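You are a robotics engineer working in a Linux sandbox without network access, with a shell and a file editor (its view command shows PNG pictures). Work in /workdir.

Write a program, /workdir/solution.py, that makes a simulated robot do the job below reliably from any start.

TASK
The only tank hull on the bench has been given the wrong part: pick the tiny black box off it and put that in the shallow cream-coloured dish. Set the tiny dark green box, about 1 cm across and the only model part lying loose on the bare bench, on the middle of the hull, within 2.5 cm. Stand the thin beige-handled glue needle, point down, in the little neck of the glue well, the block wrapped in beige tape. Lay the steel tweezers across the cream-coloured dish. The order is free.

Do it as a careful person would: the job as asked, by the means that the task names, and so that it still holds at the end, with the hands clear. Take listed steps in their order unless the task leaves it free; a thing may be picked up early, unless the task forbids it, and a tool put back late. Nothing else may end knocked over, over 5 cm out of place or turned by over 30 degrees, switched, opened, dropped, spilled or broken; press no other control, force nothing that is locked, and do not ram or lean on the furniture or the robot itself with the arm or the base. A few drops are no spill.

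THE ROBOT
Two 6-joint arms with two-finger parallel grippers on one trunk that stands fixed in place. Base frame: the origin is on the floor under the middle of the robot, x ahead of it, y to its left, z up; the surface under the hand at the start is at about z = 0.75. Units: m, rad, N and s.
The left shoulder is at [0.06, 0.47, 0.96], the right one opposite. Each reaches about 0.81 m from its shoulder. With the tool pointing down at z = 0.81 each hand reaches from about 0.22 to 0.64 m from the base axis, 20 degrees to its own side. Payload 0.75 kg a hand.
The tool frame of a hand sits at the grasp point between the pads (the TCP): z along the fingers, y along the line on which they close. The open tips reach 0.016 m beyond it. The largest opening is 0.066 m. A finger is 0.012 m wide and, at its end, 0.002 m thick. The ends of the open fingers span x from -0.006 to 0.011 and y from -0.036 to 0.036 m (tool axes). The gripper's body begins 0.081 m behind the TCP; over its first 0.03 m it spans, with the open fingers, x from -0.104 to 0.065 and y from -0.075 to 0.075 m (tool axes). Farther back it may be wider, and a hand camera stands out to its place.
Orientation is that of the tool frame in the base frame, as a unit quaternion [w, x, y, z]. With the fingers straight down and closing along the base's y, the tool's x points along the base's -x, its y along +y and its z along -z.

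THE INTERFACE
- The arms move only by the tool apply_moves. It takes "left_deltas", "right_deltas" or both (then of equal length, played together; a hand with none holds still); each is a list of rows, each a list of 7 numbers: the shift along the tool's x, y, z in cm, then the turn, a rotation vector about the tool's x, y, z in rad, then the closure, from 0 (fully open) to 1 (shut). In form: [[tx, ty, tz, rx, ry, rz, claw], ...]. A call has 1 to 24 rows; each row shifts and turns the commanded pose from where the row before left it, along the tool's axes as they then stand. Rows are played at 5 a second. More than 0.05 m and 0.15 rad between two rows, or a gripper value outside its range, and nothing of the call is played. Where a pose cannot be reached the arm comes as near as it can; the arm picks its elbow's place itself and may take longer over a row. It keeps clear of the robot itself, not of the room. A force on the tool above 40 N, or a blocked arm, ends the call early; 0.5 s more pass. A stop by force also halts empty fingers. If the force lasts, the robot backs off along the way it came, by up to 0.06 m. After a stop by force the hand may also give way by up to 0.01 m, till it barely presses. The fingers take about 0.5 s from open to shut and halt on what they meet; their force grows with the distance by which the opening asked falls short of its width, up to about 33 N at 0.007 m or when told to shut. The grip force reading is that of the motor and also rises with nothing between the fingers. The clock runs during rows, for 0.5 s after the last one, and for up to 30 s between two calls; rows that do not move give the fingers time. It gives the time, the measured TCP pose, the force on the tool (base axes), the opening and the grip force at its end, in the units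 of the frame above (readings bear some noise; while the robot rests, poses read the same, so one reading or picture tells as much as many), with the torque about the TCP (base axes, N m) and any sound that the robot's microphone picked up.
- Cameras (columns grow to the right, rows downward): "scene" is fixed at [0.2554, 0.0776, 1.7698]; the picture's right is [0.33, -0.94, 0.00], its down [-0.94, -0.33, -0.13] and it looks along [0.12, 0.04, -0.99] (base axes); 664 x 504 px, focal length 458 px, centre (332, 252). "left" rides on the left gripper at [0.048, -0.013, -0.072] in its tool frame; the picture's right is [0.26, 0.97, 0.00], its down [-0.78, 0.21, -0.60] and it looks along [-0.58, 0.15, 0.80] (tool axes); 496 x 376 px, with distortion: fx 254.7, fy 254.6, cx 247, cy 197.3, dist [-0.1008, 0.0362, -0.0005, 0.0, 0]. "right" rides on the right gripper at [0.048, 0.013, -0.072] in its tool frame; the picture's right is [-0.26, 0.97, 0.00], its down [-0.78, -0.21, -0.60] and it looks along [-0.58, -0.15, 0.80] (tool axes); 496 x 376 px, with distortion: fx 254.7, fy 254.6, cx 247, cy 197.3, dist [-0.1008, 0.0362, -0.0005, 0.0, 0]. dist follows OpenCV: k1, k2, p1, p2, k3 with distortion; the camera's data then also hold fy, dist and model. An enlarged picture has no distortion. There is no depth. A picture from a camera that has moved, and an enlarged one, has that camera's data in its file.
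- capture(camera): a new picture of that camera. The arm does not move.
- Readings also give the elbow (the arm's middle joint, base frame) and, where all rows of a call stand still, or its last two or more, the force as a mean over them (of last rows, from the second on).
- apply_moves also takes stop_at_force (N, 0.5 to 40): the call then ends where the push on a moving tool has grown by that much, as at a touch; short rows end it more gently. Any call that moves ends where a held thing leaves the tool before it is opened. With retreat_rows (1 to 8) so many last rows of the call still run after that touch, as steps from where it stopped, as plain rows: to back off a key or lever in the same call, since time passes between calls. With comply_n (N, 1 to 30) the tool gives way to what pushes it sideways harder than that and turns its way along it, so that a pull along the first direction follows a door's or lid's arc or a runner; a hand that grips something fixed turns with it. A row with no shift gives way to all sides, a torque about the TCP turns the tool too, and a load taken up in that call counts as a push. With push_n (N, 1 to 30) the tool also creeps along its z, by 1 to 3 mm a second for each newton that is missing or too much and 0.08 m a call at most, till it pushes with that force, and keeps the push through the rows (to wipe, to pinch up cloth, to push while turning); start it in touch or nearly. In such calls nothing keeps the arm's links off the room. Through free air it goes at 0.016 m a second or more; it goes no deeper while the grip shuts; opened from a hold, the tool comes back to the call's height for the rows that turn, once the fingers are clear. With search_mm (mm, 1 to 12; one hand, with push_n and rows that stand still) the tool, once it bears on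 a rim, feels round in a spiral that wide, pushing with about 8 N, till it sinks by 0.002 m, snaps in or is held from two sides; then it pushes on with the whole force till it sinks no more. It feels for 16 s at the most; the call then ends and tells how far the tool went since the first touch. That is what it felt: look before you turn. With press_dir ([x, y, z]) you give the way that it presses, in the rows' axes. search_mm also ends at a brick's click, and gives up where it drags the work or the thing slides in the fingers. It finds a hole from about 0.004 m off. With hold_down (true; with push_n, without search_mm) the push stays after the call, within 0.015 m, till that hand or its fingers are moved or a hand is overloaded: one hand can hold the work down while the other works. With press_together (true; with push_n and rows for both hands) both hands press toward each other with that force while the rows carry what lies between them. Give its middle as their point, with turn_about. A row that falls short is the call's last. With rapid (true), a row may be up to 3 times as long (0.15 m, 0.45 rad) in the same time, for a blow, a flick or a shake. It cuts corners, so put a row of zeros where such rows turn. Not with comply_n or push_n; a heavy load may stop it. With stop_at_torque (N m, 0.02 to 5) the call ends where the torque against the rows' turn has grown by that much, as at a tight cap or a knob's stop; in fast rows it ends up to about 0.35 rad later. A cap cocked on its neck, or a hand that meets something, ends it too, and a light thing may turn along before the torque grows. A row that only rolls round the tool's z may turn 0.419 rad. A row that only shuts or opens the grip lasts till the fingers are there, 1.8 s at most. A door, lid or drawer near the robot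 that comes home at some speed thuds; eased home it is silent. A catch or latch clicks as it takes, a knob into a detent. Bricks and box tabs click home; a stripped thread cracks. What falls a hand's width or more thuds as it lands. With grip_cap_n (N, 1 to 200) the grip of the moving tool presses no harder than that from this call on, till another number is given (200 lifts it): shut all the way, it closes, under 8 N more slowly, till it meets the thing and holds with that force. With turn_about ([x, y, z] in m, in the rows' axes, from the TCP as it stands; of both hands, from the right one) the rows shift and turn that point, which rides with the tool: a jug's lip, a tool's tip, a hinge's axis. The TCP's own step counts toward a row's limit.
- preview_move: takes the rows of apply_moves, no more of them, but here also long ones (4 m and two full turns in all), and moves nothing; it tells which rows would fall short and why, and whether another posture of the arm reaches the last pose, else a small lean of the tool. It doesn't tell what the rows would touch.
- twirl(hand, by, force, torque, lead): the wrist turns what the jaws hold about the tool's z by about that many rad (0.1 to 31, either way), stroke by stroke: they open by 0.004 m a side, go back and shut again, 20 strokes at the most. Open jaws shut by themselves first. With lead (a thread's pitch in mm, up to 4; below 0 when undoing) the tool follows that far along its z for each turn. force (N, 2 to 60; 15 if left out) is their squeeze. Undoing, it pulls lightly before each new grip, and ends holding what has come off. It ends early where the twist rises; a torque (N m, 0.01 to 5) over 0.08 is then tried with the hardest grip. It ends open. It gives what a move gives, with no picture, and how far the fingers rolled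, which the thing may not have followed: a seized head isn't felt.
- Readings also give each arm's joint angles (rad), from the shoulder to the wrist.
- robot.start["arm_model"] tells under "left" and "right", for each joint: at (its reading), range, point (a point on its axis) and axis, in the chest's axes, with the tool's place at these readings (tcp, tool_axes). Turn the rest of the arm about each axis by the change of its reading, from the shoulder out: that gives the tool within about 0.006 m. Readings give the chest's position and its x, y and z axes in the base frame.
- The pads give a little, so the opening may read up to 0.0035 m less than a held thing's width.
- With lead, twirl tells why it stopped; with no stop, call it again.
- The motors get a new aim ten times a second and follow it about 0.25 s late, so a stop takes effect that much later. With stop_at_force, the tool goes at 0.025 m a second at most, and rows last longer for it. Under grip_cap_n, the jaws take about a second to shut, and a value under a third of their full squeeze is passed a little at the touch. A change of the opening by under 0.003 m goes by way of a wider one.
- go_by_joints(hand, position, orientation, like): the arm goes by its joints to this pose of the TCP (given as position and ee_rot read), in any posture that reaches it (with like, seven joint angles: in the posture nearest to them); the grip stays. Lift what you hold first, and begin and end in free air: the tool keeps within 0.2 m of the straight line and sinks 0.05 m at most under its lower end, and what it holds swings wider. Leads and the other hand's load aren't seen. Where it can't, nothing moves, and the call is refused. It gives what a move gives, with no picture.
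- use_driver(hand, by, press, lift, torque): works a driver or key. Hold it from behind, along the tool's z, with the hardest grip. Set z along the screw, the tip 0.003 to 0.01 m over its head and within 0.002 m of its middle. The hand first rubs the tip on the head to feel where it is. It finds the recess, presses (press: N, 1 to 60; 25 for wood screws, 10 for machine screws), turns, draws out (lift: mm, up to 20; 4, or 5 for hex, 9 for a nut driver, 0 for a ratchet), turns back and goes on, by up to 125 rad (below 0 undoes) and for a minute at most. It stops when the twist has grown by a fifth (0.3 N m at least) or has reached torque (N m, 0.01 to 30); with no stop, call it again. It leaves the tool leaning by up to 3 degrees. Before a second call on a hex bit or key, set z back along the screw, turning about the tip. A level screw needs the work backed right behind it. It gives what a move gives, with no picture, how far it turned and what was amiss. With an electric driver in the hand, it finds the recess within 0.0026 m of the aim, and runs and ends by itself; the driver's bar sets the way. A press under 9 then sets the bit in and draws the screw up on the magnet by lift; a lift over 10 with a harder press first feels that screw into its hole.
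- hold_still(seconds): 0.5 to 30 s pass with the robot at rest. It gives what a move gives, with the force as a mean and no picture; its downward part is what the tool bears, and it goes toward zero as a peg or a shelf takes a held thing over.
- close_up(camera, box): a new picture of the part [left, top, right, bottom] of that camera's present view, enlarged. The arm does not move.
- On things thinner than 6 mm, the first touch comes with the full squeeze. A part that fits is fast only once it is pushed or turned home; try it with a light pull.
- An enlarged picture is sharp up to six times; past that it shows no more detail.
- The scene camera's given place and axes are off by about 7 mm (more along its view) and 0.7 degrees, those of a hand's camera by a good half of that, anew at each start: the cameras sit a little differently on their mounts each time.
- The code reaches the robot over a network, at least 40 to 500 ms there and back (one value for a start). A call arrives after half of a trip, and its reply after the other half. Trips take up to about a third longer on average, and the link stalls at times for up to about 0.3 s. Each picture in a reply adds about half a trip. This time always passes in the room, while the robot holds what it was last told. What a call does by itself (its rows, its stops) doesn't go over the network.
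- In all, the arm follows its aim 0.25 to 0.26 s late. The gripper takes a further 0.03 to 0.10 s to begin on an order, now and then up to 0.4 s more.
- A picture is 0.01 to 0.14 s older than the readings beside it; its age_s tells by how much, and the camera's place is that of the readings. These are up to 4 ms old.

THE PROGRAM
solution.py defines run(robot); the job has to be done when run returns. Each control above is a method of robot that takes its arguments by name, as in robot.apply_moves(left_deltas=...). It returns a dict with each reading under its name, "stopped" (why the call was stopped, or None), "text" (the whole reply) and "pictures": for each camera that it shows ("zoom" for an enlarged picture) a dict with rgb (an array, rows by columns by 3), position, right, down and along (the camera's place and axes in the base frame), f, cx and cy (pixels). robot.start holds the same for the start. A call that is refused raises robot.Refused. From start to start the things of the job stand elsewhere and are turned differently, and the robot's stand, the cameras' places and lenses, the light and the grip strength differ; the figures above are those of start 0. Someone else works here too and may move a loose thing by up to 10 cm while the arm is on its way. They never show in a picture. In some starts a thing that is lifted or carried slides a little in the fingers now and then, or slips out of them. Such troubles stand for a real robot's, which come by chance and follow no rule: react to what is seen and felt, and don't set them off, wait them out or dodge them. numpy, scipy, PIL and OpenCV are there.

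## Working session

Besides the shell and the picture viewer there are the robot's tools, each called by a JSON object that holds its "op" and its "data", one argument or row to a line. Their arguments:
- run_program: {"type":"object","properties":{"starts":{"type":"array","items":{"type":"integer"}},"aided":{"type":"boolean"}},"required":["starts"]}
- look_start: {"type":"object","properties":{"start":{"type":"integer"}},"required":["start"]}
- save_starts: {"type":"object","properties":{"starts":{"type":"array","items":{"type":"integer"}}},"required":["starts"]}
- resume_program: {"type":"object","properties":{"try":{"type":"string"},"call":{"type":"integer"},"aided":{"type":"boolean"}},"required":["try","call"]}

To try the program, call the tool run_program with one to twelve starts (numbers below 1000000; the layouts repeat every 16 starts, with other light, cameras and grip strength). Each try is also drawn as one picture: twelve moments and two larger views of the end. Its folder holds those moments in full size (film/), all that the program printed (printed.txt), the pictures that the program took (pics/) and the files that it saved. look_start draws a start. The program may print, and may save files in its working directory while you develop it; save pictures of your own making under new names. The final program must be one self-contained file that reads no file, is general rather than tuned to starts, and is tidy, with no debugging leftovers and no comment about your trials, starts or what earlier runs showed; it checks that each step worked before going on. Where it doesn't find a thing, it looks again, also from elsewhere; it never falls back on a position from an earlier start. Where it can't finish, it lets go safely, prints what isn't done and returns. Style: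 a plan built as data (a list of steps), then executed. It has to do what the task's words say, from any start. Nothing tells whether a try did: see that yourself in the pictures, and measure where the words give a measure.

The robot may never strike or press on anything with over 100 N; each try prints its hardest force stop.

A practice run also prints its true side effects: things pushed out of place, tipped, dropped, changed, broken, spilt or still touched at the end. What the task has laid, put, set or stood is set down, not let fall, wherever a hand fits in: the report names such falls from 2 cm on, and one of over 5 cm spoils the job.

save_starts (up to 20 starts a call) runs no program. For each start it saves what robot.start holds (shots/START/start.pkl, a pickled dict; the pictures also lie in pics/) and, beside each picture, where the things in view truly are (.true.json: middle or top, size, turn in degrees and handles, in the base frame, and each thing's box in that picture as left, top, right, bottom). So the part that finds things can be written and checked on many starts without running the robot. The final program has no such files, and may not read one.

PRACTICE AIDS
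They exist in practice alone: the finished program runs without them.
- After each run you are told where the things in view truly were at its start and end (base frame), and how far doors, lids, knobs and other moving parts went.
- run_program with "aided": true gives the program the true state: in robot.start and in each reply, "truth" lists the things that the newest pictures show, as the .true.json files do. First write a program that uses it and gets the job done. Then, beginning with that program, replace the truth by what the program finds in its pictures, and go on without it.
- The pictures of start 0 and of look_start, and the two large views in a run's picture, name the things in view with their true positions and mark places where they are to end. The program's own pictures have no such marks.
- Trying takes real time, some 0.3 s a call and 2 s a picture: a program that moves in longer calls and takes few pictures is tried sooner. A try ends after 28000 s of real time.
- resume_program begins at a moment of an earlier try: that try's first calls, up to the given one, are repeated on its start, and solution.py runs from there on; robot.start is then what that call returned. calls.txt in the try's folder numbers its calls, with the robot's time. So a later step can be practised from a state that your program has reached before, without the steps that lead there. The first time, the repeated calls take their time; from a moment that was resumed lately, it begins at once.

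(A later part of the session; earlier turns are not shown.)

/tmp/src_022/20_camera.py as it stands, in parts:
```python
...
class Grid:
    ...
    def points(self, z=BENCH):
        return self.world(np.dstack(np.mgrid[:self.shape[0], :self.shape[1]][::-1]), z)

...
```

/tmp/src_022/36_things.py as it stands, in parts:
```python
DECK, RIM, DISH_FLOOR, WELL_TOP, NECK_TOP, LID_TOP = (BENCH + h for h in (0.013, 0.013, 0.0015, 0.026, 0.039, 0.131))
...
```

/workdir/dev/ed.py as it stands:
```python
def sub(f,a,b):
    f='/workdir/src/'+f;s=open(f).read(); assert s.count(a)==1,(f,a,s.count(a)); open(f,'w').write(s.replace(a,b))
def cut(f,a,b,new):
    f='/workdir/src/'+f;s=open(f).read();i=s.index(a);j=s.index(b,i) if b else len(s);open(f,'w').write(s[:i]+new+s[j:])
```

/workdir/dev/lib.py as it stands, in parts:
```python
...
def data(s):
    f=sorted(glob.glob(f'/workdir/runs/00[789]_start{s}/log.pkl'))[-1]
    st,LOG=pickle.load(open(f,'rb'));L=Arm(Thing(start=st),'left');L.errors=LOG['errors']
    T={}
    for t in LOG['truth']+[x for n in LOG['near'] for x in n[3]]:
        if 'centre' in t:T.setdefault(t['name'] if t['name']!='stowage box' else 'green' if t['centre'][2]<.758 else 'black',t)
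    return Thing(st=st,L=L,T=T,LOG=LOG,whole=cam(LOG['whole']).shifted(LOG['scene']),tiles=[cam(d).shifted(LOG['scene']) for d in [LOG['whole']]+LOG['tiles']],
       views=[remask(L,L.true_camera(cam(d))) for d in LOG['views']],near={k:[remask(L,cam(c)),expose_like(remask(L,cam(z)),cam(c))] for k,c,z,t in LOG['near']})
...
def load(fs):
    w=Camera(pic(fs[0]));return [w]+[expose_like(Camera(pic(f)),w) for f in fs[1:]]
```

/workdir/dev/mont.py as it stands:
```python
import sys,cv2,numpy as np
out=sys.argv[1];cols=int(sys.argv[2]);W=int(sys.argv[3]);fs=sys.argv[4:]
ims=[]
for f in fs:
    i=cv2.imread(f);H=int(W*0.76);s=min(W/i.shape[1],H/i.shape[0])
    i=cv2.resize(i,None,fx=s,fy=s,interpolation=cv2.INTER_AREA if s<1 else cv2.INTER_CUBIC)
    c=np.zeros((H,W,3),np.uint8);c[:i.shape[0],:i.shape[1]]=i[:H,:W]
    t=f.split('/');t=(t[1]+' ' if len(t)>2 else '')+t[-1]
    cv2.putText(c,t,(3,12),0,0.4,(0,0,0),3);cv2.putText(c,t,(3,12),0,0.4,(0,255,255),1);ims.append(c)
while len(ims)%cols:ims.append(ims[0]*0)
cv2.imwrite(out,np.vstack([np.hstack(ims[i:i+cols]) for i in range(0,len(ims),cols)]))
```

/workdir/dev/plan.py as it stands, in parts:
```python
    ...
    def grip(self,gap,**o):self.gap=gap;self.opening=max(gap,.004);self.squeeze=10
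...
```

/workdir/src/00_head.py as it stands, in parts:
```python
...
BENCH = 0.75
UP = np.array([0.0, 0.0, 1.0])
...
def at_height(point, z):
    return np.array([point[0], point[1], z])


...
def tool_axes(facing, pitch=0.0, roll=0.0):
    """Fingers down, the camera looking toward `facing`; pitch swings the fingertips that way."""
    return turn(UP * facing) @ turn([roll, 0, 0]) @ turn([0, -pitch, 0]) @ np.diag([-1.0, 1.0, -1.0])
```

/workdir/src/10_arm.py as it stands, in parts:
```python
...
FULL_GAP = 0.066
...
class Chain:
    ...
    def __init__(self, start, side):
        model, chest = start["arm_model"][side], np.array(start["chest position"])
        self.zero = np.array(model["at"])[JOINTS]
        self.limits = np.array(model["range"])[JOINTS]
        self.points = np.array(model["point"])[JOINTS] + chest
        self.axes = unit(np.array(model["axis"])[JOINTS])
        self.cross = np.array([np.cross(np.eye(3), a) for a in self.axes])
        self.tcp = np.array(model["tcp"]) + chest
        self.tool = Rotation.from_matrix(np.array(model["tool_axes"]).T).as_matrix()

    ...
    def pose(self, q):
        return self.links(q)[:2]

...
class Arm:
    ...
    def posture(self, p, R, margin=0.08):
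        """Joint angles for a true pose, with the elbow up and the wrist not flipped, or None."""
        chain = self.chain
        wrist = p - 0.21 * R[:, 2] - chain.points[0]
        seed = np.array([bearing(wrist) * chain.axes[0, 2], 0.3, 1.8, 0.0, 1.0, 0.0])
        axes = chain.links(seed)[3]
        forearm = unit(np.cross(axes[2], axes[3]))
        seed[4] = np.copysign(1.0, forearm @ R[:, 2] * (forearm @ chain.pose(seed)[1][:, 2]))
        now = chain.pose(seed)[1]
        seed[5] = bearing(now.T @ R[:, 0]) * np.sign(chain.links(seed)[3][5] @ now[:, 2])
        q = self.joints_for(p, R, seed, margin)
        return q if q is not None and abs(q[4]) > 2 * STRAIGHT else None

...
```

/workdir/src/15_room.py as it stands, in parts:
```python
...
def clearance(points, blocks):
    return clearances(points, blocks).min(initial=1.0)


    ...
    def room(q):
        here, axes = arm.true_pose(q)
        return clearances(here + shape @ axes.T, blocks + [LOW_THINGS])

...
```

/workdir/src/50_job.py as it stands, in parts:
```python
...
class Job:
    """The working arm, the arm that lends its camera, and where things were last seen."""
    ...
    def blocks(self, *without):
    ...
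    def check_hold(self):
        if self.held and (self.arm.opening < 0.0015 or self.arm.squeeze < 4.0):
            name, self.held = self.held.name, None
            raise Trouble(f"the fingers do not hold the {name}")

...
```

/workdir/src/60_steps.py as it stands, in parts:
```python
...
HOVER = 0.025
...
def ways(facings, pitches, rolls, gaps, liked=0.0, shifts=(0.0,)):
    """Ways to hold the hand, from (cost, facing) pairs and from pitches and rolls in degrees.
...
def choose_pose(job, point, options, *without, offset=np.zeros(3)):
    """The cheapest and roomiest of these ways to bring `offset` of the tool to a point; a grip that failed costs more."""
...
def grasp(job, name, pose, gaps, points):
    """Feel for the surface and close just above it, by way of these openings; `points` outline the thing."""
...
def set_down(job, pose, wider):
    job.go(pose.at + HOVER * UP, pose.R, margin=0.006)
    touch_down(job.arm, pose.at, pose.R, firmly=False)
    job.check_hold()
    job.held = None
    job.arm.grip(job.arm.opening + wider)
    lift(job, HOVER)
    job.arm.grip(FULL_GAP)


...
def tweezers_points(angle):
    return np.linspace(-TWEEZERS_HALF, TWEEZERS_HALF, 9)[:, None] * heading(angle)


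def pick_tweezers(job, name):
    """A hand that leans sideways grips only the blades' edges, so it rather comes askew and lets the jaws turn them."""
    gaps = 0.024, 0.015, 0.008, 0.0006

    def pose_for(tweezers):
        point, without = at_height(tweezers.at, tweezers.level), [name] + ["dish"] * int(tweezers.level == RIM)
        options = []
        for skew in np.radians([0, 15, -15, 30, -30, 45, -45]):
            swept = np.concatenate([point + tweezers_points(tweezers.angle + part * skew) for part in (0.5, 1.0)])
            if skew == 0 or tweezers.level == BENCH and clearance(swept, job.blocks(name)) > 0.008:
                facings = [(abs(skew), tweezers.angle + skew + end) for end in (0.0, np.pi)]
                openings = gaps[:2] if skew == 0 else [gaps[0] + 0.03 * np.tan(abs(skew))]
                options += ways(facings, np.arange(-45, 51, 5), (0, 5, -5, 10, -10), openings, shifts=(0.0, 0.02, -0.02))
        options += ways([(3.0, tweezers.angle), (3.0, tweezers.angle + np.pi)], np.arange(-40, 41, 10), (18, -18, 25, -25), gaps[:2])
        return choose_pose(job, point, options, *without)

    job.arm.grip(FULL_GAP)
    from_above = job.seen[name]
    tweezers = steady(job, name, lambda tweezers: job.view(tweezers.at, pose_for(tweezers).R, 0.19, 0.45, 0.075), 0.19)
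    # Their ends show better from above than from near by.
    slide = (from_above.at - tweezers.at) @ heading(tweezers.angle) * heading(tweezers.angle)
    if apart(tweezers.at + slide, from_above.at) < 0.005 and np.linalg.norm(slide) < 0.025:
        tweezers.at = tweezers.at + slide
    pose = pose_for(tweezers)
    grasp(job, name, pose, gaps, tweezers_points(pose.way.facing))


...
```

```bash
cd /workdir/dev; export OMP_NUM_THREADS=1; cat > /tmp/t.py <<'E'
import sys; sys.path.insert(0,'/workdir/dev')
from lib import *
s=8
D=data(s);job=Job(Thing(start=D.st,Refused=KeyError));job.arm.errors=D.L.errors;job.map=D.tiles
job.lids,job.seen=pickle.load(open(f'/tmp/seen{s}.pkl','rb'))
t=job.seen['tweezers'];p=at_height(t.at,BENCH);print(t.at,np.degrees(t.angle),job.arm.chain.limits)
for facing in (12,-3,-18,-48,-63,-78,192,177,162,132,117,102):
  for roll in (-10,0,10):
    row=[]
    for pitch in ((20,25,30,35,40,45) if abs(facing)<90 else (-20,-25,-30,-35,-40)):
        R=tool_axes(*np.radians([facing,pitch,roll]));q=job.arm.posture(p,R);q2=job.arm.posture(p+HOVER*UP,R)
        row.append('%4d/%s'%(job.room(p,R,.05,'tweezers')*1e3,' -- ' if q is None or q2 is None else '%.2f'%q[2]))
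    print('%4d %3d'%(facing,roll),*row)
E
python3 /tmp/t.py
```

```text
[0.65 0.12 0.75] 235.27428571428575 [[-3.05  3.05]
 [-1.82  1.22]
 [ 0.03  3.11]
 [-3.05  3.05]
 [-1.83  2.2 ]
 [-3.05  3.05]]
  12 -10   30/ --    22/ --    15/ --     7/ --    -6/0.82  -15/0.89
  12   0   28/ --    20/ --    13/ --     0/ --   -11/ --   -19/ -- 
  12  10   28/ --    20/ --    12/ --     0/ --   -10/ --   -19/ -- 
  -3 -10   32/ --    25/ --    17/0.75    8/0.89    0/0.99   -8/1.07
  -3   0   28/ --    22/ --    17/ --     6/ --     2/0.84   -6/0.94
  -3  10   19/ --    13/ --     0/ --    -8/ --   -15/ --   -14/ -- 
 -18 -10   32/ --    25/ --    17/0.77    8/0.92    0/1.04   -8/ -- 
 -18   0   28/ --    21/ --    14/ --     9/0.85    2/0.98   -6/1.08
 -18  10   21/ --    13/ --     6/ --     0/ --    -4/0.90  -12/1.02
 -48 -10   32/ --    25/ --    17/ --     8/ --     0/0.84   -8/0.96
 -48   0   35/ --    27/ --    19/ --    11/0.82    2/0.95   -6/1.05
 -48  10   27/ --    20/ --    12/0.78    4/0.92   -4/1.03  -12/ -- 
 -63 -10   32/ --    25/ --    17/ --     8/ --     0/ --    -8/ -- 
 -63   0   35/ --    27/ --    19/ --    11/ --     2/ --    -6/0.88
 -63  10   28/ --    20/ --    12/ --     4/0.85   -4/0.95  -12/1.03
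 -78 -10   32/ --    25/ --    17/ --     8/ --     0/ --    -8/ -- 
 -78   0   35/ --    27/ --    19/ --    11/ --     2/ --    -6/ -- 
 -78  10   28/ --    20/ --    12/ --     4/ --    -4/ --   -12/ -- 
 192 -10  -25/ --   -29/ --   -31/ --   -30/ --   -32/ -- 
 192   0  -25/ --   -26/ --   -26/ --   -26/ --   -26/ -- 
 192  10  -11/ --   -16/ --   -19/ --   -22/ --   -24/0.85
 177 -10   -6/ --    -5/ --    -4/ --   -13/ --   -16/ -- 
 177   0   13/ --    13/ --    12/ --     3/ --   -11/0.89
 177  10   25/ --    24/ --    11/0.81   -2/0.93  -16/1.02
 162 -10   23/ --    15/ --     8/ --    -2/0.82  -16/0.95
 162   0   31/ --    23/ --    16/0.76    3/0.91  -11/1.03
 162  10   38/ --    25/ --    11/0.84   -2/0.98  -16/1.08
 132 -10   27/ --    25/ --    11/0.84   -2/0.97  -16/1.07
 132   0   44/ --    31/ --    17/ --     3/0.88  -11/1.00
 132  10   38/ --    25/ --    11/ --    -2/ --   -16/0.90
 117 -10   33/ --    25/ --    11/0.79   -2/0.90  -16/0.99
 117   0   44/ --    31/ --    17/ --     3/ --   -11/ -- 
 117  10   38/ --    25/ --    11/ --    -2/ --   -16/ -- 
 102 -10   38/ --    25/ --    11/ --    -2/ --   -16/ -- 
 102   0   44/ --    31/ --    17/ --     3/ --   -11/ -- 
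 102  10   38/ --    25/ --    11/ --    -2/ --   -16/ -- 
```

```bash
cd /workdir/dev; export OMP_NUM_THREADS=1; cat > /tmp/t.py <<'E'
import sys; sys.path.insert(0,'/workdir/dev')
from lib import *
D=data(8);a=D.L;c=a.chain
print(c.points*1e3,c.tcp*1e3,np.linalg.norm(np.diff(c.points,axis=0),axis=1)*1e3)
rng=np.random.default_rng(0);ok=[];bad=[];t0=time.time()
for _ in range(600):
    p=np.array([rng.uniform(.55,.72),rng.uniform(.05,.3),.75]);R=tool_axes(rng.uniform(-1.5,1.5),rng.uniform(0,.7),rng.uniform(-.4,.4))
    d=np.linalg.norm(p-.21*R[:,2]-c.points[0]);(bad if a.posture(p,R) is None else ok).append(d)
print(max(ok),np.sort(bad)[:8],len(ok),len(bad),time.time()-t0)
E
python3 /tmp/t.py
```

```text
[[  60.   469.9  911.9]
 [  60.   469.9  959.9]
 [  78.5  462.9 1265.1]
 [ 265.4  391.6 1263.5]
 [ 358.8  356.  1262.7]
 [ 357.9  356.4 1158. ]] [ 357.2  356.8 1063. ] [ 48.   305.84 200.04  99.96 104.7 ]
0.5871029563609476 [0.4  0.4  0.43 0.45 0.45 0.45 0.47 0.5 ] 201 399 5.964775085449219
```

```bash
cd /workdir; cat > /tmp/e5.py <<'E'
import sys; sys.path.insert(0,'/workdir/dev')
from ed import *
sub('10_arm.py','''        self.tool = Rotation''','''        self.span = np.linalg.norm(np.diff(self.points[[1, 2, 4]], axis=0), axis=1).sum()
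        self.tool = Rotation''')
sub('10_arm.py','''        wrist = p - 0.21 * R[:, 2] - chain.points[0]
''','''        wrist = p - 0.216 * R[:, 2] - chain.points[1]
        if np.linalg.norm(wrist) > chain.span + 0.01:
            return None
''')
cut('60_steps.py','def pick_tweezers','    job.arm.grip(FULL_GAP)\n    from_above = job.seen[name]','''def pick_tweezers(job, name):
    """The hand rather comes askew, so that the jaws turn the tweezers, than leaning far to one side.

    Leaning, it gets only the blades' upper edges and must not squeeze them hard.
    """
    gaps = 0.024, 0.015, 0.008

    def pose_for(tweezers):
        point = at_height(tweezers.at, tweezers.level)
        pitches, shifts, ends = np.arange(-40, 41, 5), (0.0, 0.02, -0.02), (tweezers.angle, tweezers.angle + np.pi)
        options = ways([(0.0, end) for end in ends], pitches, (0, 5, -5, 10, -10), gaps[:2], shifts=shifts)
        options += ways([(3.0, end) for end in ends], pitches, np.r_[-40:-14:5, 15:41:5], gaps[:2], shifts=shifts)
        for skew in np.radians([15, -15, 30, -30, 45, -45, 60, -60]):
            swept = np.concatenate([point + tweezers_points(tweezers.angle + part * skew) for part in (0.5, 1.0)])
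            if tweezers.level == BENCH and clearance(swept, job.blocks(name)) > 0.008:
                gap = min(FULL_GAP, gaps[0] + 0.03 * np.tan(abs(skew)))
                options += ways([(abs(skew), end + skew) for end in ends], pitches, (0, 5, -5, 10, -10), [gap])
        return choose_pose(job, point, options, name, *["dish"] * int(tweezers.level == RIM))

''')
sub('60_steps.py','''    grasp(job, name, pose, gaps, tweezers_points(pose.way.facing))''','''    grasp(job, name, pose, (0.036, *gaps, 0.0006 if abs(pose.way.roll) < 0.2 else 0.0022), tweezers_points(pose.way.facing))''')
sub('50_job.py','self.arm.squeeze < 4.0','self.arm.squeeze < 1.0')
E
python3 /tmp/e5.py; dev/build.sh dev/dbg.py; cd dev; export OMP_NUM_THREADS=1; time python3 plan.py | cut -d'|' -f3,4
```

```text
 331/35/0(0.8) 0/35/0(0.7) top54 | 270/-22/0(0.1) -45/68/0(0.0) top129 
 7/30/-10(1.1) -45/30/0(0.6) top56 | 270/-22/0(0.1) -45/68/0(0.0) top130 
 332/25/-10(0.9) 0/25/0(0.5) top56 | 270/-10/8(0.4) -45/80/0(0.8) top150 
 324/35/0(0.8) -75/35/0(0.7) top54 | 270/-22/0(0.1) -45/68/0(0.0) top129 
 458/-25/-10(1.3) -90/-25/0(0.5) top90 | 270/-22/0(0.1) -45/68/0(0.0) top130 
 176/-20/0(0.5) -105/-20/0(0.4) top70 | 270/-22/0(0.1) -45/68/0(0.0) top130 
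 363/35/0(1.2) -60/35/0(0.7) top90 | 269/-22/0(0.1) -45/68/0(0.0) top130 
 329/35/0(0.9) -30/35/0(0.6) top54 | 270/-22/0(0.1) -45/68/0(0.0) top130 
 355/30/-10(2.4) -15/30/0(0.5) top55 | 270/-22/0(0.1) -45/68/0(0.0) top130 
 164/-25/10(2.0) -15/-25/0(0.4) top89 | 270/-22/0(0.1) -45/68/0(0.0) top150 
 202/-25/10(1.1) -15/-25/0(0.4) top70 | 270/-22/0(0.1) -45/68/0(0.0) top129 
 84/-15/-10(0.6) -105/-15/0(0.3) top70 | 270/-22/0(0.1) -45/68/0(0.0) top130 
 536/0/-10(0.8) -15/0/0(0.0) top69 | 270/-22/0(0.1) -45/68/0(0.0) top129 
 322/35/-5(1.4) -60/35/0(0.7) top54 | 270/-22/0(0.1) -45/68/0(0.0) top130 
 347/25/0(0.5) 15/25/0(0.5) top56 | 270/-22/0(0.1) -45/68/0(0.0) top130 
 302/25/0(0.5) 0/25/0(0.5) top56 | 270/-22/0(0.1) -45/68/0(0.0) top130 
real	0m32.835s
user	1m3.101s
sys	0m0.934s
```

{"op": "run_program", "data": {
  "starts": [40,56,26,52,57,49]
}}

```text
start 40: the program ran to its end; ended at 554 s after 316 calls; force stops 0; side effects: none; picture: runs/031_start40/film.png
truly, at the start (base frame, m): glue needle middle [0.32, 0.136, 0.752], turned 0.0 degrees; taped glue well middle [0.327, 0.0, 0.769], turned -90.0 degrees; stowage box middle [0.43, 0.17, 0.765], turned -90.0 degrees; dish flaps top [0.634, 0.259, 0.751], turned 117.0 degrees; glue-stained reject hull middle [0.43, 0.17, 0.759], turned 0.0 degrees; steel tweezers middle [0.646, 0.118, 0.754], turned -125.0 degrees; taped flap dish middle [0.634, 0.259, 0.756], turned 117.0 degrees; lid middle [0.474, -0.002, 0.868], turned 70.0 degrees; lid middle [0.5, 0.05, 0.878], turned -134.0 degrees; glue bottle middle [0.474, -0.002, 0.811], turned 70.0 degrees; glue remover bottle middle [0.5, 0.05, 0.816], turned -134.0 degrees; hatch cover middle [0.383, -0.066, 0.752], turned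 -90.0 degrees; hatch cover middle [0.395, -0.06, 0.752], turned -50.0 degrees; hatch cover middle [0.404, -0.069, 0.755], turned -20.0 degrees; hatch cover middle [0.387, -0.082, 0.755], turned 110.0 degrees; black dipping cap middle [0.274, 0.023, 0.754], turned -90.0 degrees
truly, at the end (base frame, m): glue needle middle [0.321, 0.005, 0.788], turned 52.0 degrees; taped glue well middle [0.327, 0.0, 0.769], turned -90.0 degrees; dish flaps top [0.634, 0.258, 0.751], turned 117.0 degrees; stowage box middle [0.428, 0.167, 0.765], turned 90.0 degrees; glue-stained reject hull middle [0.428, 0.169, 0.759], turned 0.0 degrees; steel tweezers middle [0.635, 0.261, 0.766], turned 164.0 degrees; taped flap dish middle [0.634, 0.258, 0.756], turned 117.0 degrees; counting scale middle [0.31, -0.68, 0.759], turned -87.0 degrees; reject bin middle [0.555, -0.47, 0.813], turned -90.0 degrees; counting scale tare button middle [0.227, -0.739, 0.769], slid to -0.0 (shut 0.0, open 0.002); hatch dish middle [0.286, -0.221, 0.757], turned -90.0 degrees; masking tape middle [0.605, -0.32, 0.762], turned -90.0 degrees
truly, parts that move: tweezer arm turns from 0 (shut) to 6 (open) degrees: -0 at the start, -0 to 6.1 on the way, -0 at the end; drying fan vanes turns from 0 (shut) to 180 (open) degrees: 0 at the start, 0 to 0 on the way, 0 at the end; dial turns from 0 (shut) to 355 (open) degrees: 0 at the start, 0 to 0 on the way, 0 at the end; counting scale tare button slides from 0 (shut) to 2 (open) mm: -0 at the start, -0 to -0 on the way, -0 at the end
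Trouble: the fingers do not get down beside the tweezers

start 56: the program ran to its end; ended at 534 s after 293 calls; force stops 0; side effects: none; picture: runs/031_start56/film.png
truly, at the start (base frame, m): glue needle middle [0.32, 0.136, 0.752], turned 0.0 degrees; taped glue well middle [0.327, 0.0, 0.769], turned -90.0 degrees; stowage box middle [0.43, 0.17, 0.765], turned -90.0 degrees; dish flaps top [0.634, 0.259, 0.751], turned 117.0 degrees; glue-stained reject hull middle [0.43, 0.17, 0.759], turned 0.0 degrees; steel tweezers middle [0.646, 0.118, 0.754], turned -125.0 degrees; taped flap dish middle [0.634, 0.259, 0.756], turned 117.0 degrees; lid middle [0.474, -0.002, 0.868], turned 70.0 degrees; lid middle [0.5, 0.05, 0.878], turned -134.0 degrees; glue bottle middle [0.474, -0.002, 0.811], turned 70.0 degrees; glue remover bottle middle [0.5, 0.05, 0.816], turned -134.0 degrees; hatch cover middle [0.383, -0.066, 0.752], turned -90.0 degrees; hatch cover middle [0.395, -0.06, 0.752], turned -50.0 degrees; black dipping cap middle [0.274, 0.023, 0.754], turned -90.0 degrees; hatch cover middle [0.404, -0.069, 0.755], turned -20.0 degrees; hatch cover middle [0.387, -0.082, 0.755], turned 110.0 degrees
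truly, at the end (base frame, m): glue needle middle [0.33, 0.005, 0.788], turned 65.0 degrees; taped glue well middle [0.327, 0.0, 0.769], turned -90.0 degrees; dish flaps top [0.633, 0.259, 0.751], turned 117.0 degrees; stowage box middle [0.429, 0.167, 0.765], turned 90.0 degrees; glue-stained reject hull middle [0.432, 0.168, 0.759], turned 0.0 degrees; steel tweezers middle [0.646, 0.118, 0.754], turned -125.0 degrees; taped flap dish middle [0.633, 0.259, 0.756], turned 117.0 degrees; counting scale middle [0.31, -0.68, 0.759], turned -87.0 degrees; reject bin middle [0.555, -0.47, 0.813], turned -90.0 degrees; counting scale tare button middle [0.227, -0.739, 0.769], slid to -0.0 (shut 0.0, open 0.002); hatch dish middle [0.286, -0.22, 0.757], turned -90.0 degrees; masking tape middle [0.605, -0.32, 0.762], turned -90.0 degrees; dial middle [0.59, 0.71, 0.798], turned to 0.0 degrees (shut 0.0, open 355.0)
truly, parts that move: dial turns from 0 (shut) to 355 (open) degrees: 0 at the start, 0 to 0 on the way, 0 at the end; tweezer arm turns from 0 (shut) to 6 (open) degrees: -0 at the start, -0 to -0 on the way, -0 at the end; drying fan vanes turns from 0 (shut) to 180 (open) degrees: 0 at the start, 0 to 0 on the way, 0 at the end; drying fan speed dial turns from 0 (shut) to 120 (open) degrees: 0 at the start, 0 to 0 on the way, 0 at the end; counting scale tare button slides from 0 (shut) to 2 (open) mm: -0 at the start, -0 to -0 on the way, -0 at the end
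Trouble: a close look does not show the tweezers
Trouble: a close look does not show the tweezers
Trouble: a close look does not show the tweezers
Trouble: a close look does not show the tweezers
Trouble: a close look does not show the tweezers
Trouble: a close look does not show the tweezers
Not done: lay the tweezers across the dish

start 26: the program ran to its end; ended at 455 s after 253 calls; force stops 0; side effects: none; picture: runs/031_start26/film.png
truly, at the start (base frame, m): glue needle middle [0.32, 0.136, 0.752], turned 0.0 degrees; taped glue well middle [0.327, 0.0, 0.769], turned -90.0 degrees; stowage box middle [0.43, 0.17, 0.765], turned -90.0 degrees; dish flaps top [0.443, 0.328, 0.751], turned -104.0 degrees; stowage box middle [0.296, 0.323, 0.751], turned 108.0 degrees; glue-stained reject hull middle [0.43, 0.17, 0.759], turned 0.0 degrees; steel tweezers middle [0.646, 0.214, 0.754], turned -144.0 degrees; taped flap dish middle [0.443, 0.328, 0.756], turned -104.0 degrees; lid middle [0.474, -0.002, 0.868], turned 70.0 degrees; black dipping cap middle [0.274, 0.023, 0.754], turned -90.0 degrees; lid middle [0.5, 0.05, 0.878], turned -134.0 degrees; hook dish middle [0.261, -0.062, 0.757], turned -90.0 degrees; glue bottle middle [0.474, -0.002, 0.811], turned 70.0 degrees; hatch cover middle [0.383, -0.066, 0.752], turned -90.0 degrees; glue remover bottle middle [0.5, 0.05, 0.816], turned -134.0 degrees; spare wheel middle [0.423, -0.055, 0.753], turned -90.0 degrees
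truly, at the end (base frame, m): glue needle middle [0.329, 0.001, 0.788], turned 67.0 degrees; taped glue well middle [0.327, 0.0, 0.769], turned -90.0 degrees; stowage box middle [0.432, 0.31, 0.753], turned 168.0 degrees; dish flaps top [0.444, 0.328, 0.751], turned -104.0 degrees; stowage box middle [0.426, 0.169, 0.765], turned 90.0 degrees; glue-stained reject hull middle [0.43, 0.169, 0.759], turned 0.0 degrees; steel tweezers middle [0.437, 0.33, 0.767], turned -164.0 degrees; taped flap dish middle [0.444, 0.328, 0.756], turned -104.0 degrees; counting scale middle [0.31, -0.68, 0.759], turned -87.0 degrees; counting scale tare button middle [0.227, -0.739, 0.769], slid to -0.0 (shut 0.0, open 0.002); reject bin middle [0.555, -0.47, 0.813], turned -90.0 degrees; work lamp plug middle [0.553, -0.74, 0.86], turned 90.0 degrees; hatch dish middle [0.286, -0.22, 0.757], turned -90.0 degrees; masking tape middle [0.605, -0.32, 0.762], turned -90.0 degrees
truly, parts that move: counting scale tare button slides from 0 (shut) to 2 (open) mm: -0 at the start, -0 to -0 on the way, -0 at the end; dial turns from 0 (shut) to 355 (open) degrees: 0 at the start, 0 to 0 on the way, 0 at the end; tweezer arm turns from 0 (shut) to 6 (open) degrees: -0 at the start, -0 to 6.1 on the way, -0 at the end

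start 52: the program ran to its end; ended at 487 s after 311 calls; force stops 0; side effects: none; picture: runs/031_start52/film.png
truly, at the start (base frame, m): glue needle middle [0.32, 0.136, 0.752], turned 0.0 degrees; taped glue well middle [0.327, 0.0, 0.769], turned -90.0 degrees; stowage box middle [0.43, 0.17, 0.765], turned -90.0 degrees; dish flaps top [0.553, 0.357, 0.751], turned -123.0 degrees; stowage box middle [0.316, 0.278, 0.751], turned -37.0 degrees; glue-stained reject hull middle [0.43, 0.17, 0.759], turned 0.0 degrees; steel tweezers middle [0.656, 0.238, 0.754], turned -97.0 degrees; taped flap dish middle [0.553, 0.357, 0.756], turned -123.0 degrees; lid middle [0.474, -0.002, 0.868], turned 70.0 degrees; black dipping cap middle [0.274, 0.023, 0.754], turned -90.0 degrees; lid middle [0.5, 0.05, 0.878], turned -134.0 degrees; hook dish middle [0.261, -0.062, 0.757], turned -90.0 degrees; hatch cover middle [0.383, -0.066, 0.752], turned -90.0 degrees; glue bottle middle [0.474, -0.002, 0.811], turned 70.0 degrees; hatch cover middle [0.395, -0.06, 0.752], turned -50.0 degrees; hatch cover middle [0.387, -0.082, 0.755], turned 110.0 degrees
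truly, at the end (base frame, m): glue needle middle [0.321, 0.005, 0.788], turned 39.0 degrees; taped glue well middle [0.327, 0.0, 0.769], turned -90.0 degrees; stowage box middle [0.534, 0.346, 0.753], turned -15.0 degrees; dish flaps top [0.554, 0.357, 0.751], turned -124.0 degrees; stowage box middle [0.431, 0.17, 0.765], turned 89.0 degrees; glue-stained reject hull middle [0.433, 0.169, 0.759], turned 0.0 degrees; steel tweezers middle [0.548, 0.358, 0.766], turned -44.0 degrees; taped flap dish middle [0.554, 0.357, 0.756], turned -124.0 degrees; counting scale middle [0.31, -0.68, 0.759], turned -87.0 degrees; reject bin middle [0.555, -0.47, 0.813], turned -90.0 degrees; counting scale tare button middle [0.227, -0.739, 0.769], slid to -0.0 (shut 0.0, open 0.002); hatch dish middle [0.286, -0.22, 0.757], turned -90.0 degrees; masking tape middle [0.605, -0.32, 0.762], turned -90.0 degrees; dial middle [0.59, 0.71, 0.798], turned to 0.0 degrees (shut 0.0, open 355.0); curing timer middle [0.59, 0.71, 0.767], turned -80.0 degrees
truly, parts that move: dial turns from 0 (shut) to 355 (open) degrees: 0 at the start, 0 to 0 on the way, 0 at the end; tweezer arm turns from 0 (shut) to 6 (open) degrees: -0 at the start, -0 to 6.1 on the way, -0 at the end; counting scale tare button slides from 0 (shut) to 2 (open) mm: -0 at the start, -0 to -0 on the way, -0 at the end
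Trouble: the fingers do not hold the tweezers

start 57: the program ran to its end; ended at 419 s after 247 calls; force stops 0; side effects: none; picture: runs/031_start57/film.png
truly, at the start (base frame, m): glue needle middle [0.32, 0.136, 0.752], turned 0.0 degrees; taped glue well middle [0.356, 0.043, 0.769], turned 4.0 degrees; stowage box middle [0.43, 0.17, 0.765], turned -90.0 degrees; dish flaps top [0.475, 0.369, 0.751], turned -158.0 degrees; glue-stained reject hull middle [0.43, 0.17, 0.759], turned 0.0 degrees; steel tweezers middle [0.641, 0.094, 0.754], turned 14.0 degrees; taped flap dish middle [0.475, 0.369, 0.756], turned -158.0 degrees; lid middle [0.474, -0.002, 0.868], turned 70.0 degrees; black dipping cap middle [0.274, 0.023, 0.754], turned -90.0 degrees; lid middle [0.5, 0.05, 0.878], turned -134.0 degrees; hook dish middle [0.261, -0.063, 0.757], turned -90.0 degrees; glue bottle middle [0.474, -0.002, 0.811], turned 70.0 degrees; wheel dish middle [0.407, -0.079, 0.757], turned -90.0 degrees; spare wheel middle [0.423, -0.055, 0.753], turned -90.0 degrees; plate dish middle [0.33, -0.134, 0.757], turned -90.0 degrees; glue remover bottle middle [0.5, 0.05, 0.816], turned -134.0 degrees
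truly, at the end (base frame, m): glue needle middle [0.35, 0.046, 0.788], turned 47.0 degrees; taped glue well middle [0.356, 0.043, 0.769], turned 4.0 degrees; dish flaps top [0.476, 0.37, 0.751], turned -158.0 degrees; stowage box middle [0.43, 0.171, 0.765], turned -91.0 degrees; glue-stained reject hull middle [0.433, 0.17, 0.759], turned 0.0 degrees; steel tweezers middle [0.478, 0.371, 0.766], turned 165.0 degrees; taped flap dish middle [0.476, 0.37, 0.756], turned -158.0 degrees; counting scale middle [0.31, -0.68, 0.759], turned -87.0 degrees; reject bin middle [0.555, -0.47, 0.813], turned -90.0 degrees; counting scale tare button middle [0.227, -0.739, 0.769], slid to -0.0 (shut 0.0, open 0.002); hatch dish middle [0.286, -0.221, 0.757], turned -90.0 degrees; dial middle [0.59, 0.71, 0.798], turned to 0.0 degrees (shut 0.0, open 355.0); masking tape middle [0.605, -0.32, 0.762], turned -90.0 degrees; curing timer middle [0.59, 0.71, 0.767], turned -80.0 degrees
truly, parts that move: dial turns from 0 (shut) to 355 (open) degrees: 0 at the start, 0 to 0 on the way, 0 at the end; tweezer arm turns from 0 (shut) to 6 (open) degrees: -0 at the start, -0 to 6.1 on the way, -0 at the end; counting scale tare button slides from 0 (shut) to 2 (open) mm: -0 at the start, -0 to -0 on the way, -0 at the end

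start 49: the program ran to its end; ended at 515 s after 318 calls; force stops 0; side effects: none; picture: runs/031_start49/film.png
truly, at the start (base frame, m): glue needle middle [0.32, 0.136, 0.752], turned 0.0 degrees; taped glue well middle [0.327, 0.0, 0.769], turned -90.0 degrees; stowage box middle [0.43, 0.17, 0.765], turned -90.0 degrees; dish flaps top [0.485, 0.325, 0.751], turned 75.0 degrees; stowage box middle [0.302, 0.309, 0.751], turned -29.0 degrees; glue-stained reject hull middle [0.43, 0.17, 0.759], turned 0.0 degrees; steel tweezers middle [0.626, 0.149, 0.754], turned 23.0 degrees; taped flap dish middle [0.485, 0.325, 0.756], turned 75.0 degrees; lid middle [0.474, -0.002, 0.868], turned 70.0 degrees; black dipping cap middle [0.274, 0.023, 0.754], turned -90.0 degrees; lid middle [0.5, 0.05, 0.878], turned -134.0 degrees; hook dish middle [0.261, -0.062, 0.757], turned -90.0 degrees; glue bottle middle [0.474, -0.002, 0.811], turned 70.0 degrees; hatch cover middle [0.383, -0.066, 0.752], turned -90.0 degrees; hatch cover middle [0.387, -0.082, 0.755], turned 110.0 degrees; wheel dish middle [0.407, -0.079, 0.757], turned -90.0 degrees
truly, at the end (base frame, m): glue needle middle [0.322, 0.007, 0.788], turned 25.0 degrees; taped glue well middle [0.327, 0.0, 0.769], turned -90.0 degrees; stowage box middle [0.504, 0.342, 0.753], turned 166.0 degrees; dish flaps top [0.485, 0.326, 0.751], turned 75.0 degrees; stowage box middle [0.424, 0.169, 0.765], turned -89.0 degrees; glue-stained reject hull middle [0.422, 0.171, 0.759], turned 0.0 degrees; steel tweezers middle [0.483, 0.322, 0.767], turned -44.0 degrees; taped flap dish middle [0.485, 0.326, 0.756], turned 75.0 degrees; counting scale middle [0.31, -0.68, 0.759], turned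 -87.0 degrees; counting scale tare button middle [0.227, -0.739, 0.769], slid to -0.0 (shut 0.0, open 0.002); reject bin middle [0.555, -0.47, 0.813], turned -90.0 degrees; hatch dish middle [0.286, -0.22, 0.757], turned -90.0 degrees; work lamp plug middle [0.553, -0.74, 0.86], turned 90.0 degrees; masking tape middle [0.605, -0.32, 0.762], turned -90.0 degrees
truly, parts that move: tweezer arm turns from 0 (shut) to 6 (open) degrees: -0 at the start, -0 to 6.1 on the way, -0 at the end; counting scale tare button slides from 0 (shut) to 2 (open) mm: -0 at the start, -0 to -0 on the way, -0 at the end
Trouble: the fingers do not hold the needle
```

```bash
cd /workdir; for s in 40 56 26 52 57; do echo "## $s"; sed -n '/== tweezers 1/,/== needle 1/p' runs/031_start$s/full.txt | grep "touch\|skim\|  gap\|==\|axes\|see tw" | sed 's/  */ /g; s/, /,/g; s/\] \[-\?[0-9.]*,-\?[0-9.]*,-\?[0-9.]*\]$/]/' | awk '/==/{printf "\n%s", $0;next}{printf " |%s",$0}' | cut -c1-760 | head -3; echo; done; echo "## 49";  sed -n '/== needle 1/,/== needle 2/p' runs/031_start49/full.txt | grep "touch\|skim\|  gap\|==\|axes\|see ne"
```

```text
## 40

== tweezers 1 254.1 | axes [356. 30. -10.] [66,0,17] 2.44 | see tweezers ([0.6581,0.126,0.753],234,0.83,False) | axes [354. 30. -10.] [66,0,17] 2.44 | touch [1.1,1.1,1.3,1.3] 1.3 [ 0.9 -1.7] | skim [1.7,0.1] | gap 0.0353 0.1 [ 1.2 -0.3 10. ] [ 1.1 -0.1 0. ] | skim [2.8,2.6,2.7,2.6,2.6,2.5] | see tweezers ([0.655,0.1178,0.753],235,0.99,False)
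== tweezers 2 338.4 | axes [175. -30. 10.] [66,0,12] 2.57 | see tweezers ([0.6539,0.1171,0.753],234,0.99,False) | axes [354. 35. -5.] [66,0,10] 2.55 | touch [1.0,0.9,1.0] 1.0 [ 1.6 -0.3] | skim [3.0,0.3] | gap 0.036 0.1 [0.5 0. 7.1] [ 1.4 -0. -0.4] | skim [1.1,1.0,1.0,0.8,0.6,0.5] | gap 0.024 0.4 [2. 0.1 6.1] [-0.2 0.2 -0.6] | skim [0.4] | gap 0.0151 0.0 [1.8 0.3 5.5] [ 0. -0.2 -0.1] | skim [0.7,0.7,0.6,0.3] | gap 0.0077 1.0 [2. 0.1 5. ] [ 0.3 -0. -0.1] | skim [0.5] | gap 0.0036 11.4 [2.3 0.1 4.9] [ 0.1 -0.1 -0.3] | gap 0.0036 11.4 | axes [-15. 35. 0.] [24,0,24] 0.62 | axes [-15. 35. 0.] [24,0,24] 0.62 | touch [1.2,0.1,0.1] 0.1 [ 2.3 -0.2] | see tweezers ([0.6446,0.2609,0.766],164,0.77,np.True_)

## 56

== tweezers 1 234.6 | axes [356. 30. -10.] [66,0,17] 2.41 | see tweezers None | see tweezers ([0.6476,0.1148,0.753],236,0.99,False)
== tweezers 2 268.3 | axes [356. 30. -10.] [66,0,17] 2.41 | see tweezers None | see tweezers ([0.6477,0.1149,0.753],236,0.99,False)

## 26

== tweezers 1 252.5 | axes [382. 30. -10.] [32,0,17] 1.1 | see tweezers ([0.6466,0.2117,0.753],217,0.97,False) | axes [382. 30. -10.] [32,0,17] 1.1 | touch [0.7,0.7,0.9] 0.5 [ 1.7 -1. ] | skim [2.7,2.4,2.7,-0.1] | gap 0.0248 0.1 [0.6 0.1 6. ] [1.8 0.2 0.1] | skim [0.6,0.2] | gap 0.0154 0.1 [2.5 0.7 5.7] [-0.8 -0.4 -1. ] | skim [-0.1] | gap 0.0081 1.0 [1.6 0.3 4.7] [-0. -0.3 -0.5] | skim [0.1] | gap 0.0034 11.4 [1.6 0.1 4.2] [-0.1 -0. -0.4] | gap 0.0034 11.6 | axes [15. 30. 0.] [24,0,33] 0.61 | axes [15. 30. 0.] [24,0,33] 0.61 | touch [0.1,-0.1] -0.1 [ 0. -0.4] | see tweezers ([0.4436,0.3285,0.766],196,0.77,np.True_)
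== needle 1 339.5

## 52

== tweezers 1 235.4 | axes [458. -25. -10.] [32,0,25] 1.31 | see tweezers ([0.6523,0.2378,0.753],263,0.99,False) | axes [458. -25. -10.] [32,0,25] 1.29 | touch [-0.4,-0.8] -0.8 [1.3 0.2] | skim [2.5,0.7,0.4] | gap 0.0241 0.2 [-0.4 -0.4 4.8] [ 1. -0.2 -0.8] | skim [0.3] | gap 0.0148 0.1 [ 0.6 -0.6 4. ] [-0.6 -0.1 -0.8] | skim [0.3] | gap 0.0083 0.1 [-0. -0.7 3.2] [-0.1 -0.1 -0.2] | skim [0.7,0.4] | gap 0.0007 0.1 [-0.2 -0.8 2.8] [-0.3 -0.3 -0.4] | see tweezers ([0.6336,0.1534,0.753],292,0.99,False)
== tweezers 2 303.9 | axes [292. 30. 10.] [24,0,13] 0.94 | see tweezers ([0.6317,0.1557,0.753],293,0.97,False) | axes [293. 30. 10.] [24,0,13] 0.92 | touch [-0.8,-1.0] -1.0 [-0. -0.2] | skim [3.1,0.9,0.3] | gap 0.0153 0.1 [ 1.2 -0.4 4.3] [ 1.3 -0.9 0.2] | skim [1.3,1.2,1.0,0.1] | gap 0.0079 0.3 [ 2.3 -1.1 3.3] [ 1.1 0. -0.5] | skim [0.2] | gap 0.0035 12.4 [ 3.4 -1.1 2.8] [-0.8 -0.2 -0.4] | gap 0.0035 13.0 | axes [-45. 30. 0.] [24,0,33] 0.59 | axes [-45. 30. 0.] [24,0,33] 0.59 | touch [-0.9,-1.4] -1.4 [0.5 1.1] | see tweezers ([0.5454,0.3589,0.766],315,0.8,np.True_)

## 57

== tweezers 1 233.3 | axes [164. -30. 10.] [41,0,11] 1.93 | see tweezers ([0.6327,0.0992,0.753],13,0.98,False) | axes [163. -30. 10.] [41,0,11] 1.89 | touch [-0.1,0.0] 0.0 [-0.3 0.9] | skim [3.2,2.9,2.4,1.8,0.1] | gap 0.0358 0.1 [ 2.2 -1.5 6.5] [ 0.7 -0.6 -0.5] | skim [0.1] | gap 0.0239 0.1 [ 2.9 -2.2 6. ] [-0.3 -0.2 -0.4] | skim [0.7,0.4] | gap 0.0146 0.1 [ 2.6 -2.3 5.3] [-0.2 0.6 -0.8] | skim [0.4] | gap 0.0079 0.9 [ 2.4 -1.7 4.5] [-0.5 0.1 -0.5] | skim [0.5] | gap 0.0036 10.9 [ 1.9 -1.6 4. ] [ 0.7 0.2 -0.7] | gap 0.0036 10.2 | axes [-15. -30. 0.] [24,0,30] 0.53 | axes [-15. -30. 0.] [24,0,30] 0.53 | touch [-0.2,-0.4] -0.4 [ 1. -0.9] | see tweezers ([0.4686,0.369,0.766],165,0.81,np.True_)
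== needle 1 320.6

## 49
== needle 1 345.4
  axes [270. -22.   0.] [15, 0, 17] 0.06
  see needle ([0.3289, 0.114, 0.752], 90, 0.99, False)
  axes [270. -22.   0.] [15, 0, 17] 0.06
  touch [0.8, 0.6, 0.6] 0.6 [ 0.1 -0.2] [-7.4, 11.3, 6.5]
  skim [1.5, 1.1, 1.0, 0.7, 0.5] [-2.3, 3.8, 4.9]
  gap 0.0092 2.4 [ 0.9 -2.2  2.9] [-0.  -0.4 -0.5]
  skim [-0.0] [1.3, -5.3, 5.2]
  gap 0.007 0.9 [ 0.9 -2.6  2.4] [0.1 0.1 0. ]
  skim [-0.0] [-2.2, 1.8, 4.8]
  gap 0.0 2.5 [ 1.  -2.5  2.4] [ 1.6 -0.7  3.3]
  see needle ([0.3298, 0.1145, 0.752], 92, 0.96, False)
== needle 2 410.9
```

```bash
cd /workdir; grep -n "== tweezers 1\|== tweezers 2" -B9 runs/031_start56/full.txt | grep "call"; awk '$2>232 && $2<266' runs/031_start56/calls.txt | tr '\n' ';'; ls runs/031_start56/pics | grep left.png | tr '\n' ' '
```

```text
53--- call 129
65--- call 144
130 233.3 s apply_moves;131 234.6 s apply_moves;132 234.7 s capture;133 234.9 s close_up;134 235.1 s close_up;135 235.3 s close_up;136 235.5 s close_up;137 235.7 s close_up;138 235.9 s close_up;139 248.6 s apply_moves;140 257.0 s apply_moves;141 258.8 s apply_moves;142 258.9 s capture;143 259.1 s close_up;144 261.0 s apply_moves;000_left.png 013_left.png 015_left.png 018_left.png 020_left.png 023_left.png 025_left.png 029_left.png 032_left.png 034_left.png 037_left.png 039_left.png 042_left.png 044_left.png 072_left.png 095_left.png 106_left.png 121_left.png 143_left.png 153_left.png 168_left.png 185_left.png 201_left.png 217_left.png 233_left.png 248_left.png 264_left.png 
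```

```bash
cd /workdir; P=runs/031_start56/pics; python3 dev/mont.py v/t.png 2 500 $P/153_left.png $P/154_zoom.png; sed -n 1,200p src/30_sheet.py
```

```text
def blur(image, sigma):
    return cv2.GaussianBlur(image, (0, 0), sigma)


def disc(radius):
    return cv2.getStructuringElement(cv2.MORPH_ELLIPSE, (2 * int(round(radius)) + 1,) * 2)


def square(width):
    return np.ones((2 * int(width / 2) + 1,) * 2, np.uint8)


def grow(mask, radius):
    return cv2.dilate(mask.astype(np.uint8), disc(radius)) > 0


def shrink(mask, radius):
    return cv2.erode(mask.astype(np.uint8), disc(radius)) > 0


def tones(rgb):
    """Lightness, yellowness and redness, as logarithms so that exposure and cast only shift them."""
    r, g, b = np.moveaxis(np.log(rgb.astype(np.float32) + 4), -1, 0)
    return np.dstack([(r + g + b) / 3, (r + g) / 2 - b, r - g])


def bench_tone(camera):
    """The tone of the bare bench: the bulk of the light pixels that are least yellow."""
    image, seen = Grid(WORK_LOW, WORK_HIGH, 0.004).draw(camera, camera.rgb, BENCH)
    pixels = tones(image if seen.sum() > 300 else camera.rgb)[seen if seen.sum() > 300 else camera.usable]
    pixels = pixels[pixels[:, 0] > np.percentile(pixels[:, 0], 85) - 0.45]
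    return np.median(pixels[pixels[:, 1] < np.percentile(pixels[:, 1], 15) + 0.06], axis=0)


class Sheet:
    """A picture and its close-ups, laid onto one level and seen from above; the bare bench has tone zero."""

    def __init__(self, grid, z, cameras):
        self.grid, self.z, self.eye = grid, z, cameras[0].p
        self.tone = np.zeros(grid.shape + (3,), np.float32)
        self.seen = np.zeros(grid.shape, bool)
        bare = bench_tone(cameras[0])
        middle = grid.world(np.array(grid.shape[::-1]) / 2, z) @ grid.axes
        for camera in cameras:
            image = tones(camera.rgb) - bare
            fineness = grid.step * camera.focal[0] / np.linalg.norm(camera.p - middle)
            if fineness > 1.3:
                image = blur(image, 0.45 * fineness)
            drawn, seen = grid.draw(camera, image, z)
            self.tone[seen] = drawn[seen]
            self.seen |= seen
        self.light, self.yellow, self.red = (np.ascontiguousarray(self.tone[..., k]) for k in range(3))

    def px(self, length):
        return length / self.grid.step

    def smooth(self, image, length):
        return blur(image, max(0.5, self.px(length)))

    def darker(self, width):
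        """How much darker than their surroundings the things under this width are."""
        return cv2.morphologyEx(self.light, cv2.MORPH_BLACKHAT, square(self.px(width)))

    def near(self, point, radius):
        return np.linalg.norm(self.grid.points()[..., :2] - point[:2], axis=-1) < radius

    def sample(self, image, points):
        """The image at these rows of points; not a number where the sheet shows nothing."""
        where = self.grid.pixel(points).astype(np.float32)
        return cv2.remap(np.where(self.seen, image, np.nan).astype(np.float32), where, None, cv2.INTER_LINEAR,
                         borderMode=cv2.BORDER_CONSTANT, borderValue=np.nan)
```

View /workdir/v/t.png

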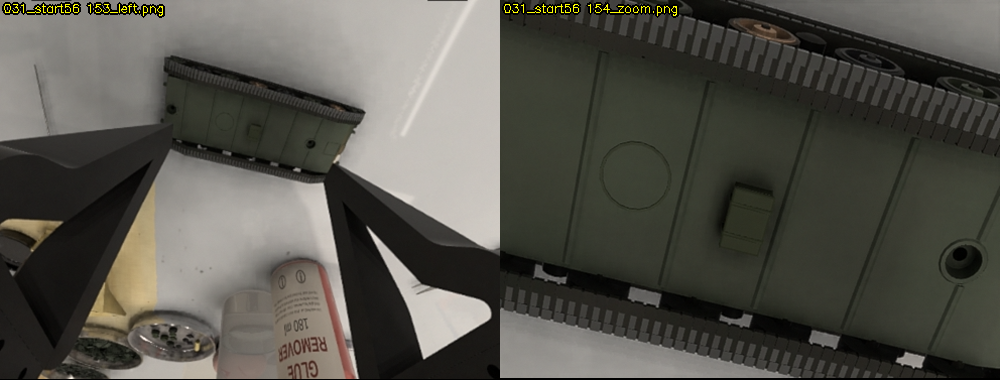

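```bash
cd /workdir; P=runs/031_start56/pics; python3 dev/mont.py v/t.png 2 500 $P/168_left.png $P/169_zoom.png; sed -n 40,70p dev/lib.py
```

```text
    out=[]
    for f in sorted(glob.glob(f'/workdir/runs/{run}/pics/*.png')):
        n,k=os.path.basename(f)[:-4].split('_')[:2]
        if k=='zoom': out[-1][2].append(f)
        else: out.append([int(n),k,[f]])
    return {n:(k,fs) for n,k,fs in out if len(fs)>1}
def load(fs):
    w=Camera(pic(fs[0]));return [w]+[expose_like(Camera(pic(f)),w) for f in fs[1:]]
```

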